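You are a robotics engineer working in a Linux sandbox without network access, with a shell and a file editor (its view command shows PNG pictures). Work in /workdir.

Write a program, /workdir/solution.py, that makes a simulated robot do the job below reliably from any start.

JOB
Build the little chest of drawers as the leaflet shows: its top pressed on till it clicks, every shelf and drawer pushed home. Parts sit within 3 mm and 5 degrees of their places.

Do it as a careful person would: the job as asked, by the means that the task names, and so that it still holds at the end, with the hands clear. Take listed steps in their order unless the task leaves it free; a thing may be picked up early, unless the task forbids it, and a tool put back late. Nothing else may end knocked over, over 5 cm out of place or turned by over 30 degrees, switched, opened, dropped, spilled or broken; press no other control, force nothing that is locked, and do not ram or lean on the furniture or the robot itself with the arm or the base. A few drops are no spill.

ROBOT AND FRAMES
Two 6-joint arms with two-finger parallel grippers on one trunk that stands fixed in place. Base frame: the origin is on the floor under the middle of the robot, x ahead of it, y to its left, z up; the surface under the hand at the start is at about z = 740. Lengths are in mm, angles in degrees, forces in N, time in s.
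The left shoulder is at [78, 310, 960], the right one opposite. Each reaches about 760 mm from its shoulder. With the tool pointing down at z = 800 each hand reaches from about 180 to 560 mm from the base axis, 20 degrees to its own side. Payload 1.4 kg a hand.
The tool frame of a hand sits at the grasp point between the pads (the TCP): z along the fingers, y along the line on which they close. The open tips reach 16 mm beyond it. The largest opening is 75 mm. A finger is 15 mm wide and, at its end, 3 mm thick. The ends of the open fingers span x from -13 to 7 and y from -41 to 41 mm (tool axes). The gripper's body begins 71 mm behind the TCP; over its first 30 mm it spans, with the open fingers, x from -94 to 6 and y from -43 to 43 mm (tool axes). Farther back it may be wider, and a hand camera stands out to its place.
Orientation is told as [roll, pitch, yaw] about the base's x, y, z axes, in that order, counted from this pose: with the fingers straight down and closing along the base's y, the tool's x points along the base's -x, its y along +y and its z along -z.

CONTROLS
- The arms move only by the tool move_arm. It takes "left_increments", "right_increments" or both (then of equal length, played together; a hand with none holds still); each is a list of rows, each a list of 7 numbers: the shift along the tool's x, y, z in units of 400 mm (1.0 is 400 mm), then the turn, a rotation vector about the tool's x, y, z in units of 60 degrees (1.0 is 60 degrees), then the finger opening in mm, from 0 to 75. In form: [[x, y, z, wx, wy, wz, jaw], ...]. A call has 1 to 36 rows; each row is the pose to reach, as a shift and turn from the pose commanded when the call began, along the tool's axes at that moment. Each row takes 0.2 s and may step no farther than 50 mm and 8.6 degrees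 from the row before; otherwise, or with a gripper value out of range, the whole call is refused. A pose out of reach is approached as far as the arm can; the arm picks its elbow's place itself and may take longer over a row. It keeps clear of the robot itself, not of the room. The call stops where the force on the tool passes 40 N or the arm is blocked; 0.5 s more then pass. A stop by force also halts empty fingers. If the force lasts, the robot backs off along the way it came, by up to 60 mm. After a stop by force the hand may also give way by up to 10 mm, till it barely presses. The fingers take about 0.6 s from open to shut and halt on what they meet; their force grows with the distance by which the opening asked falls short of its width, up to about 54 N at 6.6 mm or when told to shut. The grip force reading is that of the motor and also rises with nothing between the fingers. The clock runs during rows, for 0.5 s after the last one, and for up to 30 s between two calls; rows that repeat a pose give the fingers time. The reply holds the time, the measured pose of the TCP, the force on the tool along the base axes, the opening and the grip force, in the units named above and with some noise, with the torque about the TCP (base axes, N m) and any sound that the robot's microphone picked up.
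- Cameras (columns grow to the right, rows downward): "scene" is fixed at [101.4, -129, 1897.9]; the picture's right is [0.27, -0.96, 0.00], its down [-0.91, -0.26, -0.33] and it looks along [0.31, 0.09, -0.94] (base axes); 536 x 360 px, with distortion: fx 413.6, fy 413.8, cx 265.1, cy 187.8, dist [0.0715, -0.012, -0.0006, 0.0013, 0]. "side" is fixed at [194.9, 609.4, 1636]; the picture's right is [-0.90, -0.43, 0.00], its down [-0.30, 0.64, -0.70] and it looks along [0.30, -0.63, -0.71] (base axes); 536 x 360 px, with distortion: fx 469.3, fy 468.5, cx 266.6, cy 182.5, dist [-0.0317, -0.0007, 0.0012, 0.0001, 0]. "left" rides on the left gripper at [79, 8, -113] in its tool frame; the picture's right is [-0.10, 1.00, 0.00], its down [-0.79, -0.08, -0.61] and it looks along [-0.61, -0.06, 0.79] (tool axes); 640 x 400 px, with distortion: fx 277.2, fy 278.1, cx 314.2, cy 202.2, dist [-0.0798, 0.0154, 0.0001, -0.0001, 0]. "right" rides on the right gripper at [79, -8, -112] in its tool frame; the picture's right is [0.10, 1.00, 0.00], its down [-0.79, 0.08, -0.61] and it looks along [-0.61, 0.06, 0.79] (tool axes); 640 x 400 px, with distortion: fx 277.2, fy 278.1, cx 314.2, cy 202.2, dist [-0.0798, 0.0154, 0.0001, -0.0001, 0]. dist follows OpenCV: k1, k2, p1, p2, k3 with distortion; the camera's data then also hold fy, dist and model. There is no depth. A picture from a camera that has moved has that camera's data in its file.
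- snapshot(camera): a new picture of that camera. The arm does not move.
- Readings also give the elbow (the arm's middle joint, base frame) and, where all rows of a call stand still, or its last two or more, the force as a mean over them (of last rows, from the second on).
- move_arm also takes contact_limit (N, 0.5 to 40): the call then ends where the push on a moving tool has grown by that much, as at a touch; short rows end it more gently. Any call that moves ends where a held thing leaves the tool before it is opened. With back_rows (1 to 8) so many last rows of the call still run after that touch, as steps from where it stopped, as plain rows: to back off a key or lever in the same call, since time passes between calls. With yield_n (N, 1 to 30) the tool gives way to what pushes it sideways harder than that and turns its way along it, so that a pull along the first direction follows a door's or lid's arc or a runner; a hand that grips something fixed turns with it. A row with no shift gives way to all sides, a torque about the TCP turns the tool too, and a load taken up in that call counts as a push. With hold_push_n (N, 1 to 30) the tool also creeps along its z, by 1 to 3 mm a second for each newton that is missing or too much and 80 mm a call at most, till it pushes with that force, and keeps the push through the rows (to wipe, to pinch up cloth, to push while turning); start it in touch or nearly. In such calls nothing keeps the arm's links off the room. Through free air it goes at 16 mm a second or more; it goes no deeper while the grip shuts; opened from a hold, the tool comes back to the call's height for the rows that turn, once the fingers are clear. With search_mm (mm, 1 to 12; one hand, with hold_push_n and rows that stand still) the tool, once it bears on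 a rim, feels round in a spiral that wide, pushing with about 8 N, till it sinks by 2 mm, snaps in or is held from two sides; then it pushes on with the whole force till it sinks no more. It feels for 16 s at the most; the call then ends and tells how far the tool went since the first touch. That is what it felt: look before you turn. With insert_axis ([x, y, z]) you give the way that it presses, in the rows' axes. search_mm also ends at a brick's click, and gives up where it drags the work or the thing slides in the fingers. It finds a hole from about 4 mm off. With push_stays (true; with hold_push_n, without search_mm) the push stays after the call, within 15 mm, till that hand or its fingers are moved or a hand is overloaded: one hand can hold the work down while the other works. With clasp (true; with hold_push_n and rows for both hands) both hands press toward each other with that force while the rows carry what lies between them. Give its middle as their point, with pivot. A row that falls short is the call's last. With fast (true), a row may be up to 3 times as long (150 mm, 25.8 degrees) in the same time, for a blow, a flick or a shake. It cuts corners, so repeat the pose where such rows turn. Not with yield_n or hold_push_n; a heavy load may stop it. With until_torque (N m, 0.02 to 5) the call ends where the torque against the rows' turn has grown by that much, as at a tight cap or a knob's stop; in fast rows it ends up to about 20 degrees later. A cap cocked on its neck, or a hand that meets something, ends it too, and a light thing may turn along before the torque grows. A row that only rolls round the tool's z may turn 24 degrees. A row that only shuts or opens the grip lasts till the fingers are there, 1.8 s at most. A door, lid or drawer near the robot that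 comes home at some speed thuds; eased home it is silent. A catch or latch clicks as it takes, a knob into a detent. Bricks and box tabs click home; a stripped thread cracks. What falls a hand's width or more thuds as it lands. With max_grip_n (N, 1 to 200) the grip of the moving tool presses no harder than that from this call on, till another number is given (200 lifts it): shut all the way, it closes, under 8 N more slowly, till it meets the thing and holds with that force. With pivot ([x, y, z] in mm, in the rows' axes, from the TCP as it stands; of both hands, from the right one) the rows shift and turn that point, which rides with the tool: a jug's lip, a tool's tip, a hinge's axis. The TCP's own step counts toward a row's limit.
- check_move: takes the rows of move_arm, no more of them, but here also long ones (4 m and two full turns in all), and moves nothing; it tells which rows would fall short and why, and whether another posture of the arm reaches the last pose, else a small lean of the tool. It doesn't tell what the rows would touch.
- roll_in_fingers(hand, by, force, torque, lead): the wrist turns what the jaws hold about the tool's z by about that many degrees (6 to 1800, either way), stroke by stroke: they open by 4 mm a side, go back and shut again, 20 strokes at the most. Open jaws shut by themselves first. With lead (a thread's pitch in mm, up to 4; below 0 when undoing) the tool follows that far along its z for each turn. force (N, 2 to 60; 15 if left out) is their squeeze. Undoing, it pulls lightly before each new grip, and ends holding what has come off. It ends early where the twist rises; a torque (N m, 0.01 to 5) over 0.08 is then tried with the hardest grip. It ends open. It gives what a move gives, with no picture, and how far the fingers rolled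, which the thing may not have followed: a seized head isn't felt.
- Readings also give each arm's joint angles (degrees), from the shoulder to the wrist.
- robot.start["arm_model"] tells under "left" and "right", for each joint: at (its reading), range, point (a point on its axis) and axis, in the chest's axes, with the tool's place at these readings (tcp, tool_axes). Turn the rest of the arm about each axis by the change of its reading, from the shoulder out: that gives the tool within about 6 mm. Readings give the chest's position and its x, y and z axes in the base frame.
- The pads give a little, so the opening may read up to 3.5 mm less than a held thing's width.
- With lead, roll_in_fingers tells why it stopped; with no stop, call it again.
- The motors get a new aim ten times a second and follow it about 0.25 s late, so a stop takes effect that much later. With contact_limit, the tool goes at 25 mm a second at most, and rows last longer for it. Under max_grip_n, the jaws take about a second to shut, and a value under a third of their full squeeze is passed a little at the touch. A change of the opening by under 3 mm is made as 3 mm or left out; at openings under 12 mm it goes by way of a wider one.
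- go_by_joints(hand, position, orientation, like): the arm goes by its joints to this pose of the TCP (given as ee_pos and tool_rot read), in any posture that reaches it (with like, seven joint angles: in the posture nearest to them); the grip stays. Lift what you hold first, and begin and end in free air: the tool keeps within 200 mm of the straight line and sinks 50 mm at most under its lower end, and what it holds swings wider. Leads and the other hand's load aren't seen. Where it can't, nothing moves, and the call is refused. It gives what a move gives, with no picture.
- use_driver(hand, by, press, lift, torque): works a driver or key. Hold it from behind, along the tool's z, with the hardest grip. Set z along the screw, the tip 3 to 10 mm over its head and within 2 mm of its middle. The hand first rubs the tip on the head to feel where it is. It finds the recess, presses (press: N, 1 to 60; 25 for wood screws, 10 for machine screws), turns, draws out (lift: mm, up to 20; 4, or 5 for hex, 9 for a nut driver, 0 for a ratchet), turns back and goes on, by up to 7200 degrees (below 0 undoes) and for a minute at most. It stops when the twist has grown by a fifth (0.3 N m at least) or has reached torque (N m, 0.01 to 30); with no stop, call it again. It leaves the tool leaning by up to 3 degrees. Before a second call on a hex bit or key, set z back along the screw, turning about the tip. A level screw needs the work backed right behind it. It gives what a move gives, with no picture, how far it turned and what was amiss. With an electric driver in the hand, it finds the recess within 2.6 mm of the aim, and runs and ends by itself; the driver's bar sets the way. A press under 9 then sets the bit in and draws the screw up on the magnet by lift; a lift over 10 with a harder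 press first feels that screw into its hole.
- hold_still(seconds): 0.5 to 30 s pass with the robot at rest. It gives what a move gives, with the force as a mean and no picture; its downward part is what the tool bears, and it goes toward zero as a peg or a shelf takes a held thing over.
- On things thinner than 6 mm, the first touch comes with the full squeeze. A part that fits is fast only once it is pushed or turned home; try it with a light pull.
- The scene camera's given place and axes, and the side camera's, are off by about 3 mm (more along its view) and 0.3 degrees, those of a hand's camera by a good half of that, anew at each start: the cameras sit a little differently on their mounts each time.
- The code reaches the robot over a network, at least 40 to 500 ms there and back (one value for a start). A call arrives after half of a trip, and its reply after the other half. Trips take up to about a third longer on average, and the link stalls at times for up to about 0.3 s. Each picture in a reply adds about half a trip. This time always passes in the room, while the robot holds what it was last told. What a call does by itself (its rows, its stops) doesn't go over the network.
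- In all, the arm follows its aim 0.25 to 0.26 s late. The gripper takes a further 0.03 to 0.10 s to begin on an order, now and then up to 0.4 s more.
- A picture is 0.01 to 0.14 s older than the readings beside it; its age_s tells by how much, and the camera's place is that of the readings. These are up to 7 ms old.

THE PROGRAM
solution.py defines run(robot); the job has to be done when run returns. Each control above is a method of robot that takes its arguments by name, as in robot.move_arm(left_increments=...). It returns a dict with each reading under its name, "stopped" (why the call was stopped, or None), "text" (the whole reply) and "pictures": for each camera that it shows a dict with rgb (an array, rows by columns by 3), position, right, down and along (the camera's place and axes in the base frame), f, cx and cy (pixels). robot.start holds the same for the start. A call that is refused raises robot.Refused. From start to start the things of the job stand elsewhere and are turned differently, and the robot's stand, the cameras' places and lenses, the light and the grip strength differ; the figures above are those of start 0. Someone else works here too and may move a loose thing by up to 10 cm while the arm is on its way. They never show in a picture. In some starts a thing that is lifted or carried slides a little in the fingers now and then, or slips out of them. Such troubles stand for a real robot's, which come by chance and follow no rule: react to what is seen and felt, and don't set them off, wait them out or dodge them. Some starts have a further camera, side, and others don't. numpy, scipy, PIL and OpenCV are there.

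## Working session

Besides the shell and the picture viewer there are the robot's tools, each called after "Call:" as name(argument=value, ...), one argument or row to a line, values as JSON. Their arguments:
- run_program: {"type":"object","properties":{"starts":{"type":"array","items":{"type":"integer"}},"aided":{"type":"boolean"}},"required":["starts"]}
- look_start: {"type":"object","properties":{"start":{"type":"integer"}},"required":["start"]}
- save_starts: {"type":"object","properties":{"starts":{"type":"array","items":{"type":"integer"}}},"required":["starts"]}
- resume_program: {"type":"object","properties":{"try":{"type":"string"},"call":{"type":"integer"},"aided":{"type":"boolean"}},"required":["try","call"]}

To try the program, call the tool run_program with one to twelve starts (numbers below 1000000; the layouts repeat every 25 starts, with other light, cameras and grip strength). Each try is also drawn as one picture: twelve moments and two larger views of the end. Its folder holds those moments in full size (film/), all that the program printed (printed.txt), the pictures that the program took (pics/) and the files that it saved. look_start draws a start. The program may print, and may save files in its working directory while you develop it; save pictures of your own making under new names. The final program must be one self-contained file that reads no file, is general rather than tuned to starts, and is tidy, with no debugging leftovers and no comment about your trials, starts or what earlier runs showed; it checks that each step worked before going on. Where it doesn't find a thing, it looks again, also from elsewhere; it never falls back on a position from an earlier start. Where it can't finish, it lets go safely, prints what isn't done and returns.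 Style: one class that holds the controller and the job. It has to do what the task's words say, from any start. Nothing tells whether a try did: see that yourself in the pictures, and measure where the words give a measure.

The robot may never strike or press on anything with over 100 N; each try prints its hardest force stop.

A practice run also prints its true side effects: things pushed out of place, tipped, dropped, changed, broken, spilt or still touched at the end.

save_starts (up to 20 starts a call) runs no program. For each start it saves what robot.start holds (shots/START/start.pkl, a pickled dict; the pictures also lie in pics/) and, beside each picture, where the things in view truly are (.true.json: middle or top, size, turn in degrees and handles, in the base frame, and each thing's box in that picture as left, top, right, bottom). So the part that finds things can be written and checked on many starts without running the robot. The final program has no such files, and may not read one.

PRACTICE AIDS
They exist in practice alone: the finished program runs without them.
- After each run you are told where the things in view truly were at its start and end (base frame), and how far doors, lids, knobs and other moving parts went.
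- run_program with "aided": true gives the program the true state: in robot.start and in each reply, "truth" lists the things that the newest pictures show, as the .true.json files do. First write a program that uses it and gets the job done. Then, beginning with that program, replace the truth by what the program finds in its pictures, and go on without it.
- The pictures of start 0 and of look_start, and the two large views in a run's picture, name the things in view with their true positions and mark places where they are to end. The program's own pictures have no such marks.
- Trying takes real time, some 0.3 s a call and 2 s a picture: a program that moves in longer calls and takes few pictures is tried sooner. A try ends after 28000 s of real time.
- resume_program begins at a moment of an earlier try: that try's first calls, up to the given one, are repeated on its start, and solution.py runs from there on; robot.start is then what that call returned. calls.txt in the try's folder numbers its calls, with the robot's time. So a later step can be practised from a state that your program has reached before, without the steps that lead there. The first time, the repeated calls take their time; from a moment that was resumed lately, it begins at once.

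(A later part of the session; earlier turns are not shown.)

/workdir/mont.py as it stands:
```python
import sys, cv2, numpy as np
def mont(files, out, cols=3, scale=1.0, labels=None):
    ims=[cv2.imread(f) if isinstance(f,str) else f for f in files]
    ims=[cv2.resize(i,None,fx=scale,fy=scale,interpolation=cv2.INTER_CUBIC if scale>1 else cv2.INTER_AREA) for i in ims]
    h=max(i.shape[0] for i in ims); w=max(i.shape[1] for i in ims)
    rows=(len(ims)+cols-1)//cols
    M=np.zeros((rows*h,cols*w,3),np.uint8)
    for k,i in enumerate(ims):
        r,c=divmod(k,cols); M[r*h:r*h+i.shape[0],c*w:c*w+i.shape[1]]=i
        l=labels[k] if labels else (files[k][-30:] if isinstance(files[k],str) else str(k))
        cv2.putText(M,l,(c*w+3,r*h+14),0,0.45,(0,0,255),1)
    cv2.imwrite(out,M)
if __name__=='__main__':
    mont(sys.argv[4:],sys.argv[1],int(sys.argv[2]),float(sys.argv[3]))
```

View /workdir/runs/057_start2312/film.png

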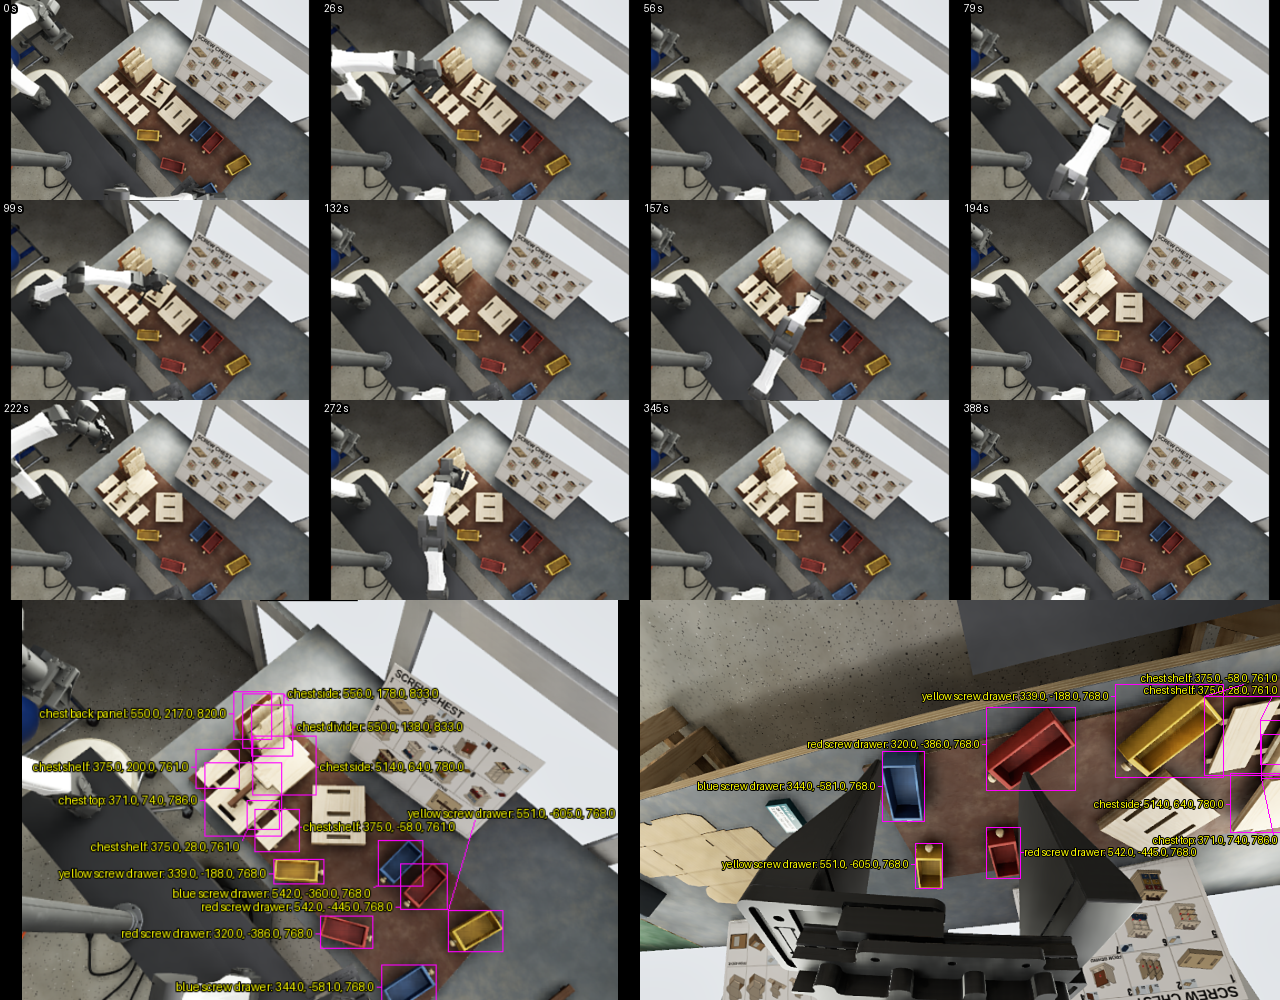

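```bash
cd /workdir && sed -n 55,90p runs/057_start2312/calls.txt | cut -c1-200; ls runs/057_start2312/pics/*.png | tr '\n' ' '; ls s; wc -l s/*
```

```text
55 140.2 s snapshot
56 143.9 s move_arm
57 146.8 s move_arm
58 148.9 s move_arm
59 152.8 s move_arm
60 153.9 s move_arm
61 155.0 s move_arm
62 157.3 s move_arm
63 159.0 s move_arm
64 159.2 s snapshot
65 164.7 s move_arm
66 171.1 s move_arm
67 171.3 s snapshot
68 174.9 s move_arm
69 175.2 s snapshot
70 179.0 s move_arm
71 181.1 s move_arm
72 184.3 s move_arm
73 186.4 s move_arm
74 187.3 s go_by_joints
75 188.2 s go_by_joints
76 194.1 s move_arm
77 194.3 s snapshot
78 194.9 s snapshot
79 199.9 s move_arm
80 200.0 s snapshot
81 205.3 s move_arm
82 222.2 s move_arm
83 222.4 s snapshot
84 225.1 s move_arm
85 225.2 s snapshot
86 231.9 s move_arm
87 236.7 s move_arm
88 236.9 s snapshot
89 242.1 s move_arm
90 247.4 s move_arm
runs/057_start2312/pics/000_left.png runs/057_start2312/pics/000_right.png runs/057_start2312/pics/000_scene.png runs/057_start2312/pics/000_side.png runs/057_start2312/pics/006_scene.png runs/057_start2312/pics/009_left.png runs/057_start2312/pics/011_left.png runs/057_start2312/pics/014_left.png runs/057_start2312/pics/016_left.png runs/057_start2312/pics/019_left.png runs/057_start2312/pics/021_left.png runs/057_start2312/pics/024_left.png runs/057_start2312/pics/028_right.png runs/057_start2312/pics/031_right.png runs/057_start2312/pics/034_right.png runs/057_start2312/pics/036_right.png runs/057_start2312/pics/039_right.png runs/057_start2312/pics/041_right.png runs/057_start2312/pics/044_right.png runs/057_start2312/pics/049_left.png runs/057_start2312/pics/051_left.png runs/057_start2312/pics/058_left.png runs/057_start2312/pics/065_left.png runs/057_start2312/pics/069_right.png runs/057_start2312/pics/072_right.png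 runs/057_start2312/pics/083_right.png runs/057_start2312/pics/087_left.png runs/057_start2312/pics/089_left.png runs/057_start2312/pics/099_scene.png runs/057_start2312/pics/100_scene.png runs/057_start2312/pics/102_left.png runs/057_start2312/pics/107_left.png runs/057_start2312/pics/109_left.png runs/057_start2312/pics/113_left.png runs/057_start2312/pics/116_right.png runs/057_start2312/pics/120_left.png runs/057_start2312/pics/124_right.png runs/057_start2312/pics/127_left.png runs/057_start2312/pics/131_right.png runs/057_start2312/pics/135_left.png runs/057_start2312/pics/138_right.png runs/057_start2312/pics/142_left.png runs/057_start2312/pics/145_right.png runs/057_start2312/pics/149_left.png runs/057_start2312/pics/152_right.png runs/057_start2312/pics/156_left.png runs/057_start2312/pics/159_right.png a_geometry.py
b_pictures.py
c_arms.py
d_seeing.py
e_paths.py
f_hands.py
g_job.py
h_run.py
   463 s/a_geometry.py
   167 s/b_pictures.py
   292 s/c_arms.py
   544 s/d_seeing.py
   166 s/e_paths.py
   484 s/f_hands.py
   200 s/g_job.py
     4 s/h_run.py
  2320 total
```

```bash
cd /workdir && P=runs/057_start2312/pics; python mont.py tmp/m.png 2 1 $P/089_left.png $P/100_scene.png $P/102_left.png $P/109_left.png $P/113_left.png $P/116_right.png
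```

```text
(no output)
```

View /workdir/tmp/m.png

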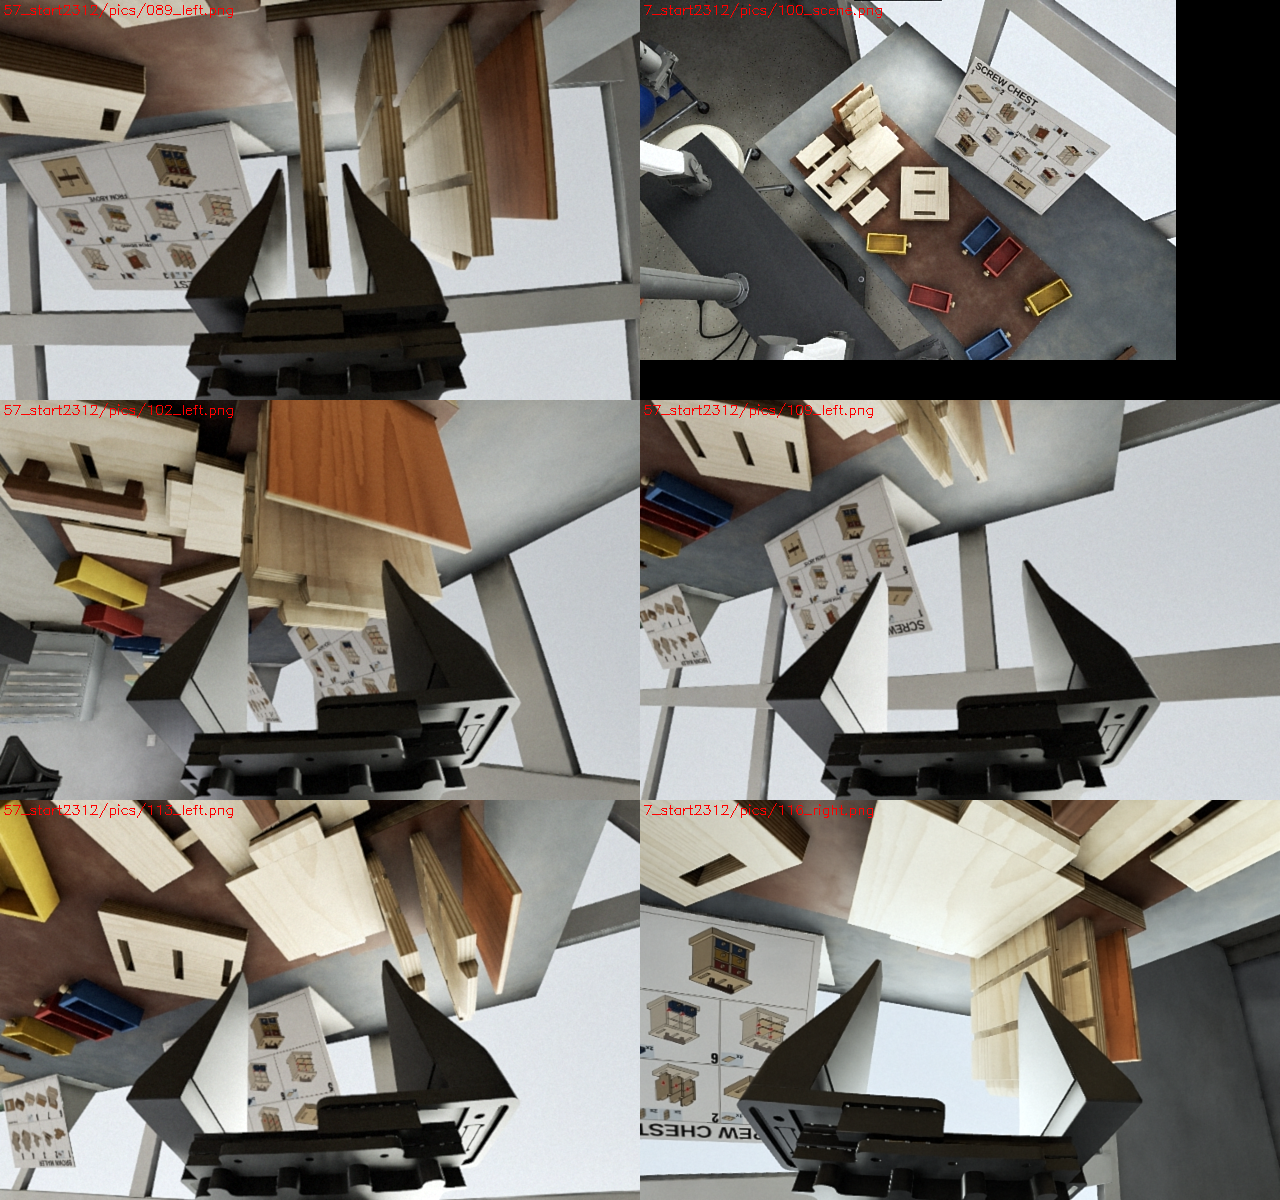

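```bash
cd /workdir && cat s/f_hands.py
```

```text
    # ------------------------------------------------------------ finding

    def merit(self, arm, tools, points, room, ignore=(), give=0):
        """Up to 15: how easily the arm reaches each pose while these points of the tool keep their room."""
        tools = np.array(tools)
        merits = np.minimum(self.reach_margin(arm, tools), 15)
        reached = merits > 0
        merits[reached] = np.minimum(merits[reached], 15 * self.clearance(points, tools[reached], ignore, give) / room)
        return merits

    def choose(self, merits):
        """The first option that serves well enough; after a mishap the best one, and after more any good one."""
        chance = self.random.uniform(.5 if self.mishaps > 1 else 1, 1, len(merits))
        return np.argmax(np.minimum(merits, 15 if self.mishaps else 8) * chance)

    def watch(self, arm, frame, yaws, leans=(42, 32, 22), distances=(290, 350)):
        """Looks at a frame's origin from the first of these sides that suits, if any does, and gives the view."""
        tools = np.array([frame @ tool_at(0, 0, 0, yaw, lean) @ at(*-(EYE + distance * GAZE))
                          for yaw, lean, distance in product(yaws, leans, distances)])
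        gaps = self.arm_gap(arm, self.solve(arm, tools)[0])
        merits = np.minimum(self.merit(arm, tools, hand_points(75), 30), gaps / 3)
        if merits.max() > 3 and not arm.load:
            self.travel(arm, tools[np.minimum(merits, 8).argmax()], 75)
            return self.look(arm)
        return None

    def look_down_on(self, arm, thing):
        self.park(self.other(arm))
        return self.watch(arm, at(*apply(self.place(thing), middle(thing.kind))),
                          np.multiply((-20, 10, -50, 40), arm.side), (20, 5, 35), (210, 260, 310))

    def shows_at(self, thing, frame):
        """Supposes a lost thing at a pose, and tells whether the hands' cameras bear that out."""
        thing.knob = thing.rim = 0
        self.put(thing, None, frame, 2, 2)
        marks = [(thing.shown, thing.shown * thing.support)
                 for arm in self.arms if thing.known and self.look_down_on(arm, thing)]
        shown, fitting = np.sum([(1, 0), *marks], 0)
        return thing.known and fitting > .4 * shown

    def scan(self):
        """Looks for the lost things with the fixed camera."""
        for arm in self.arms:
            self.park(arm)
        view = self.snapshot("scene")
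        self.fit(view, self.tracked())
        self.search_all(view)
        return view

    def hunt(self, thing):
        """Looks from several sides around the place where a thing was last known, and finds it in any pose."""
        last, fallen = thing.local, thing.fallen
        centre = apply(last, middle(thing.kind))[:2] + self.random.normal(0, 15 * self.mishaps, 2)
        views = [self.with_clues(self.scan(), thing)]
        for arm in self.arms:
            self.park(self.other(arm))
            for yaws in ((30, 15, 45), (-75, -90, -60), (-20, -35, -5)):
                view = self.watch(arm, at(*centre, BOARD_TOP + 20), np.multiply(yaws, arm.side), (15, 0, 30),
                                  (250, 300))
                if view and view.trusted and not thing.known and not self.search(view, thing):
                    views.append(self.with_clues(view, thing))
            if len(views) > 3 or thing.known:
                break
        if len(views) < 2 or thing.known:
            return
        thing.fallen, thing.tumbled = False, True
        frames = np.array([self.fallen_pose(thing, views, centre) for _ in range(3)])
        scores = sum(evidence(thing.kind, frames @ at(*middle(thing.kind)), view, .8) for view in views)
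        if not any(self.shows_at(thing, frame) for frame in frames[np.argsort(-scores)]):
            thing.known, thing.fallen, thing.local = False, fallen, last

    def locate(self, thing):
        """Looks for a lost thing with the fixed camera, around its last place, and then all over the board."""
        if not (thing.known or thing.fallen):
            self.scan()
        if not thing.known and seen_before(thing) and len(self.family(thing)) == 1:
            self.hunt(thing)
        for arm in (self.right, self.left):
            for spot in TOURS[arm.hand]:
                goal = self.board.local @ tool_at(*spot)
                needless = thing.known or thing.fallen or arm.load
                if not needless and self.merit(arm, [goal], hand_points(75), 40)[0] > 8:
                    self.park(self.other(arm))
                    self.travel(arm, goal)
                    self.search_all(self.look(arm))
        if not thing.known:
            raise RuntimeError(f"the {thing.kind} is not to be found")

    def face(self, thing, yaw):
        """Of the ways to regard a symmetric thing, takes one that is right side up and near a heading."""
        self.locate(thing)
        centre = at(*middle(thing.kind))
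        ways = thing.local @ centre @ FLIPS[:4 if thing.kind in ("shelf", "back") else 2] @ inv(centre)
        best = np.argmax(2 * ways[:, 2, 2] + ways[:, :3, 0] @ at(yaw=yaw)[:3, 0])
        if best and not thing.parent:
            self.put(thing, None, ways[best], 1, 1)

    # ------------------------------------------------------------ taking and leaving

    def grip_merits(self, arm, thing, choices, frame, targets=()):
        """How well each grip serves for taking a thing at a pose and for bringing it to its targets."""
        tools, merits = np.array([grip.tool for grip in choices]), np.full(len(choices), 15.)
        skipped = self.family(self.board)[1:] if thing.parent is self.board else [thing]
        but_top = [other for other in self.things if other is not self.top or other is thing or not other.parent]
        for opening, way in product({grip.opening for grip in choices}, (0, 45)):
            these = np.array([grip.opening == opening for grip in choices]) & (merits > 0)
            if these.any():
                poses, points = backed_off(thing.kind, frame @ tools[these], way), hand_points(opening)
                merits[these] = np.min([merits[these], self.merit(arm, poses, points, 6, skipped, 5),
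                                        3 + self.clearance(points, poses, but_top, 40) / 3], 0)
        for target in targets:
            merits = np.minimum(merits, self.reach_margin(arm, target @ tools))
        return np.minimum(merits, 15 * np.array([grip.worth for grip in choices]))

    def confirm(self, arm, thing):
        """Looks whether a thing is still where it was."""
        before = self.place(thing)
        self.look(arm)
        if not thing.known or max(apart(before, self.place(thing))) > 15:
            thing.fallen = not thing.known and self.mishaps > 0
            raise RuntimeError(f"the {thing.kind} is not where it was")

    @staticmethod
    def check_grip(thing, before, leeway=(10, 7)):
        if holder(thing) and (np.array(apart(before, thing.local)) > leeway).any():
            raise RuntimeError(f"the {thing.kind} has slid in the fingers")

    def square(self, arm):
        """The pads centre what hangs freely between them and turn it square; in their plane it stays as it is."""
        error = inv(arm.grip) @ inv(self.place(arm.load)) @ self.tool(arm)
        squared = twisted(np.r_[error[:3, 3], rotvec(error[:3, :3])] * (1, 0, 1, 0, 1, 0))
        self.put(arm.load, arm, inv(arm.grip @ squared), .6, .4)
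        self.let_move(arm.load, 1.1, 1.2)

    def grasp(self, arm, thing, grip):
        """Closes the fingers on a thing."""
        self.park(self.other(arm))
        self.travel(arm, backed_off(thing.kind, self.place(thing) @ grip.tool, 60), grip.opening)
        self.confirm(arm, thing)
        self.work_with(arm, np.zeros(3))
        self.settle(arm, backed_off(thing.kind, self.place(thing) @ grip.tool, 32), 2.5, 1)
        self.confirm(arm, thing)
        self.settle(arm, self.place(thing) @ grip.tool, 1.8, 2)
        self.set_jaw(arm, 0, 6)
        if apart(grip.tool, grip.squared)[1] > 1 and arm.gap > 1.2:
            self.move(arm, self.raised(arm, self.tool(arm), 85), step=8)
            self.put(thing, None, self.tool(arm) @ inv(grip.squared), 3, 3)
        if abs(arm.gap + 1 - grip.width) > 3.5 or arm.gap < 1.2:
            if thing.tumbled and self.mishaps > 1 and not thing.parent:
                thing.known, thing.fallen = False, True
            self.set_jaw(arm, grip.opening)
            self.let_move(thing, 3, 3)
            raise RuntimeError(f"the fingers missed the {thing.kind}")
        arm.load, arm.grip, arm.opening, arm.width = thing, grip.squared, grip.opening, arm.gap
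        self.square(arm)

    def carry(self, arm, *frames, **manner):
        """Moves the held thing in straight lines through these poses."""
        self.move(arm, *[frame @ inv(arm.load.local) for frame in frames], **manner)

    def lift(self, arm, thing, grip):
        """Takes a thing up. A panel goes so high that it clears the rack even if it slides in the fingers."""
        self.grasp(arm, thing, grip)
        rises = [35] if thing.kind in FACE_HEIGHT else [45, 100, 80, 60]
        reached = self.reach_margin(arm, [at(z=rise) @ self.tool(arm) for rise in rises]) > 0
        rise = max(np.array(rises)[reached], default=rises[0])
        self.carry(arm, at(z=rise) @ self.place(thing), step=35 if thing.kind in FACE_HEIGHT else 15)

    def release(self, arm, parent=None, opening=None):
        thing = arm.load
        arm.load, arm.lead = None, np.zeros(6)
        self.put(thing, parent, inv(self.place(parent)) @ self.place(thing), 1.5, 1.5)
        self.follow(arm, [arm.joints] * 2, (0, 0))
        self.set_jaw(arm, opening or arm.opening)

    def set_down(self, arm, frame):
        thing, grip = arm.load, inv(arm.load.local)
        above = at(z=6 if thing.kind in FACE_HEIGHT else 26) @ frame
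        self.travel(arm, at(z=19) @ above @ grip)
        if thing.known:
            self.confirm(arm, thing)
            self.work_with(arm, np.zeros(3))
            self.settle(arm, above @ inv(thing.local), 2.5, 2)
        self.carry(arm, at(z=-3) @ frame, step=5)
        self.release(arm, opening=None if thing.known else 75)
        self.move(arm, backed_off(thing.kind, self.tool(arm), 50), step=20)
        self.look(arm)

    def free_stages(self, thing):
        """The free places for gripping a thing anew, and their worth: most where the hand that fits it gets at it."""
        hand, choices = FITTING_GRIPS[thing.kind]
        stages = self.board.local @ np.array(STAGES[thing.kind])
        beneath = [self.board, *self.shelves] if thing is self.top else [self.board]
        stages = stages[self.clearance(SKINS[thing.kind], stages, [thing, *beneath]) > 8]
        merits = [self.grip_merits(self.arms[HANDS.index(hand)], thing, choices, stage).max() for stage in stages]
        return stages, np.where(np.array(merits) > 6, 1, .3)

    def resting_places(self, arm):
        """The stages, and spare places for the held thing as it hangs, with their merits."""
        thing = arm.load
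        stages, worths = self.free_stages(thing)
        rest = RESTS[np.argmax(RESTS[:, 2, :3] @ self.place(thing)[2, :3])]
        rest = at(z=-apply(rest, thing.shape.corners)[:, 2].min()) @ rest
        racked = [other for other in self.things if other.parent is self.board and thing.kind in RACK_SLOTS]
        spare = self.board.local @ np.array(SPARE_PLACES) @ rest
        spare = spare[self.clearance(SKINS[thing.kind], at(z=4) @ spare, give=5) > 8]
        frames = np.concatenate([stages, spare])
        tools = frames @ inv(thing.local)
        merits = np.minimum(*[self.merit(arm, at(z=rise) @ tools, hand_points(arm.opening), 6, racked, 5)
                              for rise in (3, 25)])
        return frames, np.minimum(merits, 10) * np.r_[worths, np.full(len(spare), .1)]

    def lay_aside(self, arm, least=0):
        """Sets the held thing down on the best place in reach, and tells whether there was one of that merit."""
        frames, merits = self.resting_places(arm)
        if merits.max(initial=0) > least:
            self.park(self.other(arm))
            self.set_down(arm, frames[self.choose(np.where(merits > least, merits / 1.25, 0))])
        elif not least:
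            raise RuntimeError(f"there is no room to lay the {arm.load.kind} down")
        return not arm.load

    def grip_options(self, thing, choices):
        """Merit, arm and grip for lifting a thing. They count for more if it can then be staged or passed on."""
        hand, fitting = FITTING_GRIPS[thing.kind]
        stages, worths = self.free_stages(thing)
        for arm in self.arms * bool(choices):
            merits = np.minimum(self.grip_merits(arm, thing, choices, self.place(thing)), 10)
            for number in np.argsort(-merits, kind="stable")[:min((merits > 0).sum(), 60)]:
                grip, future = choices[number], [2]
                if thing.kind not in FACE_HEIGHT:
                    future += [10 * (arm.hand != hand and hands_apart(grip.squared, grip.opening, fitting[0]) > 2)]
                elif len(stages):
                    future += list(np.minimum(self.reach_margin(arm, at(z=15) @ stages @ grip.squared), 10) * worths)
                yield min(merits[number], max(future)) + .05 * merits[number], arm, grip

    def pick_up(self, thing):
        """Lifts a thing with either hand: by a usual grip, else by a pinch, or at last by a slanting one."""
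        options = list(self.grip_options(thing, MOVING_GRIPS.get(thing.kind)))
        for slants, enough in (((0,), 3 if self.mishaps < 3 else np.inf), ((26, -26, 36, -36), 1)):
            if max([option[0] for option in options], default=0) <= enough:
                options += self.grip_options(thing, all_grips(thing.kind, slants))
        if not options:
            for arm in self.arms:
                self.look_down_on(arm, thing)
            raise RuntimeError(f"no hand can get at the {thing.kind}")
        _, arm, grip = options[self.choose(np.array([option[0] for option in options]) * .75)]
        self.lift(arm, thing, grip)

    def spare_grips(self, giver):
        """Some grips beside a hand that holds a thing; for a panel rather such as leave room for the fitting one."""
        thing, held = giver.load, inv(giver.load.local)
        fitting, is_panel = FITTING_GRIPS[thing.kind][1][0], thing.kind in RACK_SLOTS
        spare = [grip for grip in all_grips(thing.kind) if hands_apart(held, giver.opening, grip) > 4]
        worths = [grip.worth + is_panel * (hands_apart(grip.tool, grip.opening, fitting) > 3)
                  + .3 * self.random.random() for grip in spare]
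        return [spare[number] for number in np.argsort(worths)[::-1][:8]]

    def meeting(self, giver, choices):
        """A pose of the held thing at which the other hand gets at it by one of these grips, and that grip."""
        taker, held = self.other(giver), inv(giver.load.local)
        frames = jostled(np.array([at(330, 0, 890)] * 1500), 25, 150, self.random) @ at(*-middle(giver.load.kind))
        frames[0] = at(330, 0, 870)
        giving = self.merit(giver, frames @ held, self.moving_points(giver), 40)
        frames, giving = frames[giving > 3], giving[giving > 3]
        if not len(frames):
            return None
        theirs, merits = self.arm_balls(giver, self.solve(giver, frames @ held)[0])[:, None, :6], []
        for grip in choices:
            ours = self.arm_balls(taker, self.solve(taker, frames @ grip.tool)[0])[:, :6, None]
            taking = [self.merit(taker, frames @ grip.tool @ at(z=-way), PALM_SKIN[::4], 40) for way in (0, 60)]
            merits.append(np.min([giving, *taking, (np.linalg.norm(ours - theirs, axis=-1).min((1, 2)) - 90) / 3,
                                  self.reach_margin(giver, frames @ held @ at(z=-70)) + 3], 0))
        number, best = np.divmod(self.choose(np.ravel(merits)), len(frames))
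        return (frames[best], choices[number]) if merits[number][best] >= 1 else None

    def hand_over(self, giver):
        """Passes the held thing to the other hand, by the grip for fitting it if that may be."""
        thing, taker, held = giver.load, self.other(giver), inv(giver.load.local)
        hand, fitting = FITTING_GRIPS[thing.kind]
        direct = [grip for grip in fitting * (taker.hand == hand) if hands_apart(held, giver.opening, grip) > 2]
        plan = direct and self.meeting(giver, direct)
        if not plan:
            spare = self.spare_grips(giver)
            plan = spare and self.meeting(giver, spare)
        if not plan:
            raise RuntimeError(f"the {thing.kind} cannot be passed on")
        frame, grip = plan
        self.park(taker)
        self.travel(giver, frame @ held)
        before = thing.local
        self.watch(taker, at(*apply(self.place(thing), middle(thing.kind)), heading(self.tool(giver))),
                   (90, -90, 70, -70, 110, -110, 50, -50, 130, -130), (50, 35, 15))
        self.check_grip(thing, before)
        self.grasp(taker, thing, grip)
        giver.load = None
        self.set_jaw(giver, min(giver.opening + 10, 75))
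        self.move(giver, self.tool(giver) @ at(z=-70))
        self.look(giver)

    def free_hands(self, thing):
        """Lays down whatever else the hands hold, and the thing too if it is not known how it hangs."""
        for arm in self.arms:
            if arm.load and not (arm.load is thing and thing.known):
                self.lay_aside(arm)

    def serves(self, arm, choices, targets):
        """Whether the hand holds its load by about one of these grips, and has the reach and room for its targets."""
        tool = inv(arm.load.local)
        distance, angle = min((apart(tool, grip.tool) for grip in choices), key=sum)
        tools = np.array(targets) @ tool
        roomy = self.clearance(hand_points(arm.opening), tools).min() > 4 or (distance < 8 and angle < 8)
        return distance < 70 and angle < 32 and roomy and self.reach_margin(arm, tools).min() > 0

    def obtain(self, thing, targets):
        """Gets a part into the hand that fits it, by a grip that serves for that, and gives that arm."""
        hand, choices = FITTING_GRIPS[thing.kind]
        arm, stale = self.arms[HANDS.index(hand)], self.mishaps in (2, 4)
        self.free_hands(thing)
        for _ in range(9):
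            if arm.load and not stale and self.serves(arm, choices, targets):
                return arm
            stale = False
            if holder(thing):
                if not (thing.kind in FACE_HEIGHT and self.lay_aside(holder(thing), 2)):
                    self.hand_over(holder(thing))
                continue
            self.locate(thing)
            if thing.kind in FACING:
                self.face(thing, FACING[thing.kind])
            merits = self.grip_merits(arm, thing, choices, self.place(thing), targets)
            if merits.max() > 3:
                self.lift(arm, thing, choices[self.choose(merits)])
            else:
                self.pick_up(thing)
        raise RuntimeError(f"the {thing.kind} cannot be gripped for fitting")

    # ------------------------------------------------------------ fitting

    def chest(self):
        if not self.plinth.known:
            raise RuntimeError("the chest is not where it was")
        return self.plinth.local

    def offset(self, thing, seat, point=(0, 0, 0)):
        """How far a point of a thing is from its place, along the axes of its seat in the chest."""
        return apply(inv(self.chest() @ seat) @ self.place(thing), point) - point

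    def look_both(self, arm, thing):
        """Looks with both hands, and gives the share of a thing's edges that fit."""
        marks, grip = [], thing.local
        for looker in (arm, self.other(arm)):
            self.look(looker)
            marks.append((thing.shown, thing.shown * thing.support))
        self.check_grip(thing, grip, (25, 20))
        shown, fitting = np.sum(marks, 0)
        return (fitting + 3) / (shown + 6)

    def feed(self, arm, seat, stops, sway=(0, 0, 0, 0), force=(0, 0, 0), grip=None):
        """Leads a thing, trembling and swaying, through stops: a pose in its seat's frame and the rows to it.

        The grip is the tool's pose as seen from the thing; it is needed for one that is only pushed.
        """
        last, frames = stops[0][0], []
        for stop, rows in stops:
            frames += [between(last, stop, k / rows) for k in range(1, rows + 1)]
            last = stop
        waves = np.sin(np.outer(np.arange(len(frames)), 2 * np.pi / np.array([5, 7, 5, 12]))) * sway
        frames = [at(*wave) @ frame for wave, frame in zip(waves, frames)] + frames[-1:] * 3
        grip = inv(arm.load.local) if grip is None else grip
        path = self.joint_path(arm, self.chest() @ seat @ np.array(frames) @ grip)
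        self.follow(arm, path, np.r_[np.full(len(waves), 2.1), 1.4, .9, 0],
                    np.outer(np.r_[np.linspace(0, 1, len(waves)), 1, .5, 0], force))
        self.let_move(self.plinth, .7, .4)
        if arm.load and not arm.load.guided:
            self.let_move(arm.load, .7, 1)

    def align(self, arm, seat, tip, within):
        """Brings the tip of the held thing to its place at a seat, going by the cameras."""
        for attempt in range(5):
            self.settle(arm, self.chest() @ seat @ inv(arm.load.local), np.min(within), 2 if attempt else 1)
            self.look_both(arm, arm.load)
            if np.linalg.norm(self.offset(arm.load, seat, tip) / within) < 1:
                break

    def try_entry(self, arm, seat, plan, scatter):
        """Lines the held thing up, feeds it in and tells whether it went."""
        aim = seat @ at(*np.cross(plan.way, self.random.normal(0, scatter, 3)) + 1.5 * scatter * plan.way)
        self.align(arm, aim @ plan.stops[0][0], plan.tips[0], plan.within)
        self.feed(arm, aim, plan.stops, plan.sway)
        self.look_both(arm, arm.load)
        return (np.abs(self.offset(arm.load, seat @ plan.goal, plan.tips)) < plan.fits).all()

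    def feed_on(self, arm, seat, plan):
        """Feeds the held thing deeper, as far as the hand has room, and tells whether it followed."""
        stops = np.array([at(*plan.way * way) @ plan.goal for way in np.arange(0, -plan.way @ plan.goal[:3, 3], 3)])
        room = self.clearance(hand_points(arm.opening), self.chest() @ seat @ stops @ inv(arm.load.local))
        count = max((np.minimum.accumulate(room) > 5).sum(), 1)
        arm.load.guided = True
        self.feed(arm, seat, [(plan.goal, 1), (stops[count - 1], count)], plan.wiggle)
        self.look_both(arm, arm.load)
        return self.offset(arm.load, seat @ stops[count - 1], plan.tips[0]) @ plan.way > -10

    def withdraw(self, arm, seat, plan):
        """Draws the held thing straight out of its seat."""
        depth, clear = self.offset(arm.load, seat) @ plan.way, plan.stops[0][0][:3, 3] @ plan.way - 3
        rows = int(abs(depth - clear) / 5) + 4
        arm.load.guided = False
        self.feed(arm, seat, [(at(*plan.way * depth), 1), (at(*plan.way * clear), rows)])
        self.square(arm)

    def insert(self, arm, seat, plan, watched, yaws):
        """Brings the held thing into its seat while the other hand watches a point of the chest."""
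        thing = arm.load
        self.park(self.other(arm))
        grip = thing.local
        self.travel(arm, self.chest() @ seat @ at(*plan.standoff) @ plan.stops[0][0] @ inv(grip))
        self.look(arm)
        self.watch(self.other(arm), self.chest() @ at(*watched), yaws)
        self.check_grip(thing, grip)
        self.work_with(arm, apply(thing.local, plan.tips[0]), self.chest()[:3, :3] @ plan.way)
        for attempt in range(6):
            entered = self.try_entry(arm, seat, plan, min(.3 * attempt, 1))
            if entered and (not plan.wiggle or self.feed_on(arm, seat, plan)):
                return
            self.withdraw(arm, seat, plan)
        raise RuntimeError(f"the {thing.kind} does not go in")

    def verify(self, arm, thing, seat, tolerance):
        """Looks whether a part that was let go has come to sit in its place."""
        results = []
        for local in (seat, thing.local):
            self.put(thing, self.plinth, local, (1.2, 1.2, 2), 1)
            results.append((self.look_both(arm, thing), self.belief()))
            if results[-1][0] > .55:
                break
        support, belief = max(results, key=lambda result: result[0])
        self.restore(belief)
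        if support < .3:
            self.put(thing, None, self.place(thing), 3, 3)
            self.look_both(arm, thing)
        if support < .3 or (np.abs(self.offset(thing, seat, thing.shape.corners)) > tolerance).any():
            raise RuntimeError(f"the {thing.kind} does not sit in its place")
        self.put(thing, self.plinth, seat, .4, .3)

    def press(self, arm, force):
        """Builds up a force where the hand stands, and eases it off again. The arm's guard may end this early."""
        shares = np.r_[np.linspace(0, 1, int(np.linalg.norm(force) / 3) + 3), 1, 1]
        try:
            self.follow(arm, [arm.joints] * len(shares), np.ones(len(shares)), np.outer(shares, force))
            self.follow(arm, [arm.joints] * len(shares), np.zeros(len(shares)), np.outer(shares[::-1], force))
        except RuntimeError:
            if not arm.load:
                raise

    def touched_depth(self, arm, thing, seat):
        """Where a shelf or drawer is if the fingertips touch its front, counted from its seat."""
        edge = apply(inv(self.chest() @ seat) @ self.tool(arm), FINGER_EDGE)
        return edge[(edge[:, 2] > 0) & (edge[:, 2] < thing.shape.high[2]), 0].max(initial=-200) + thing.shape.high[0]

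    def push_home(self, thing, seat):
        """Pushes with the fingertips in short, rising strokes: pressed down, the part would jam and shove the chest."""
        arm, tool, depth = self.left, pusher(thing.kind, seat), self.offset(thing, seat)[0]
        self.travel(arm, self.chest() @ seat @ at(depth - 28) @ tool, 32)
        self.work_with(arm, np.zeros(3), self.chest()[:3, 0])
        self.look(arm)
        self.settle(arm, self.chest() @ seat @ at(depth - 9, 0, -1) @ tool, 2, 2)
        rise = 0
        for _ in range(14):
            before, aim = depth, depth + 20 if depth < -16 else 6
            self.feed(arm, seat, [(inv(self.chest() @ seat) @ self.tool(arm) @ inv(tool), 1), (at(depth - 6, 0, -1), 5),
                                  (at(aim, 0, 1.5 + rise - depth / 16), 9)], grip=tool)
            self.put(thing, self.plinth, seat @ at(max(depth, self.touched_depth(arm, thing, seat))), (1.5, .6, .6), .5)
            self.let_move(self.plinth, 1, .5)
            self.look(self.right)
            depth = max(depth, self.touched_depth(arm, thing, seat))
            if aim == 6 and depth > (.5 if depth > before + 1 else -2):
                break
            rise = min(rise + 3, 6) if depth < before + 6 and aim < 6 else 0
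        self.put(thing, self.plinth, seat @ at(min(depth, 1)), (1, .4, .4), .3)
        self.move(arm, self.chest() @ seat @ at(min(depth, 0) - 45) @ tool, step=20)
        self.let_move(self.plinth, 1.5, .7)
        if self.look_both(arm, thing) < .25 or depth < -2:
            raise RuntimeError(f"the {thing.kind} is not home")
```

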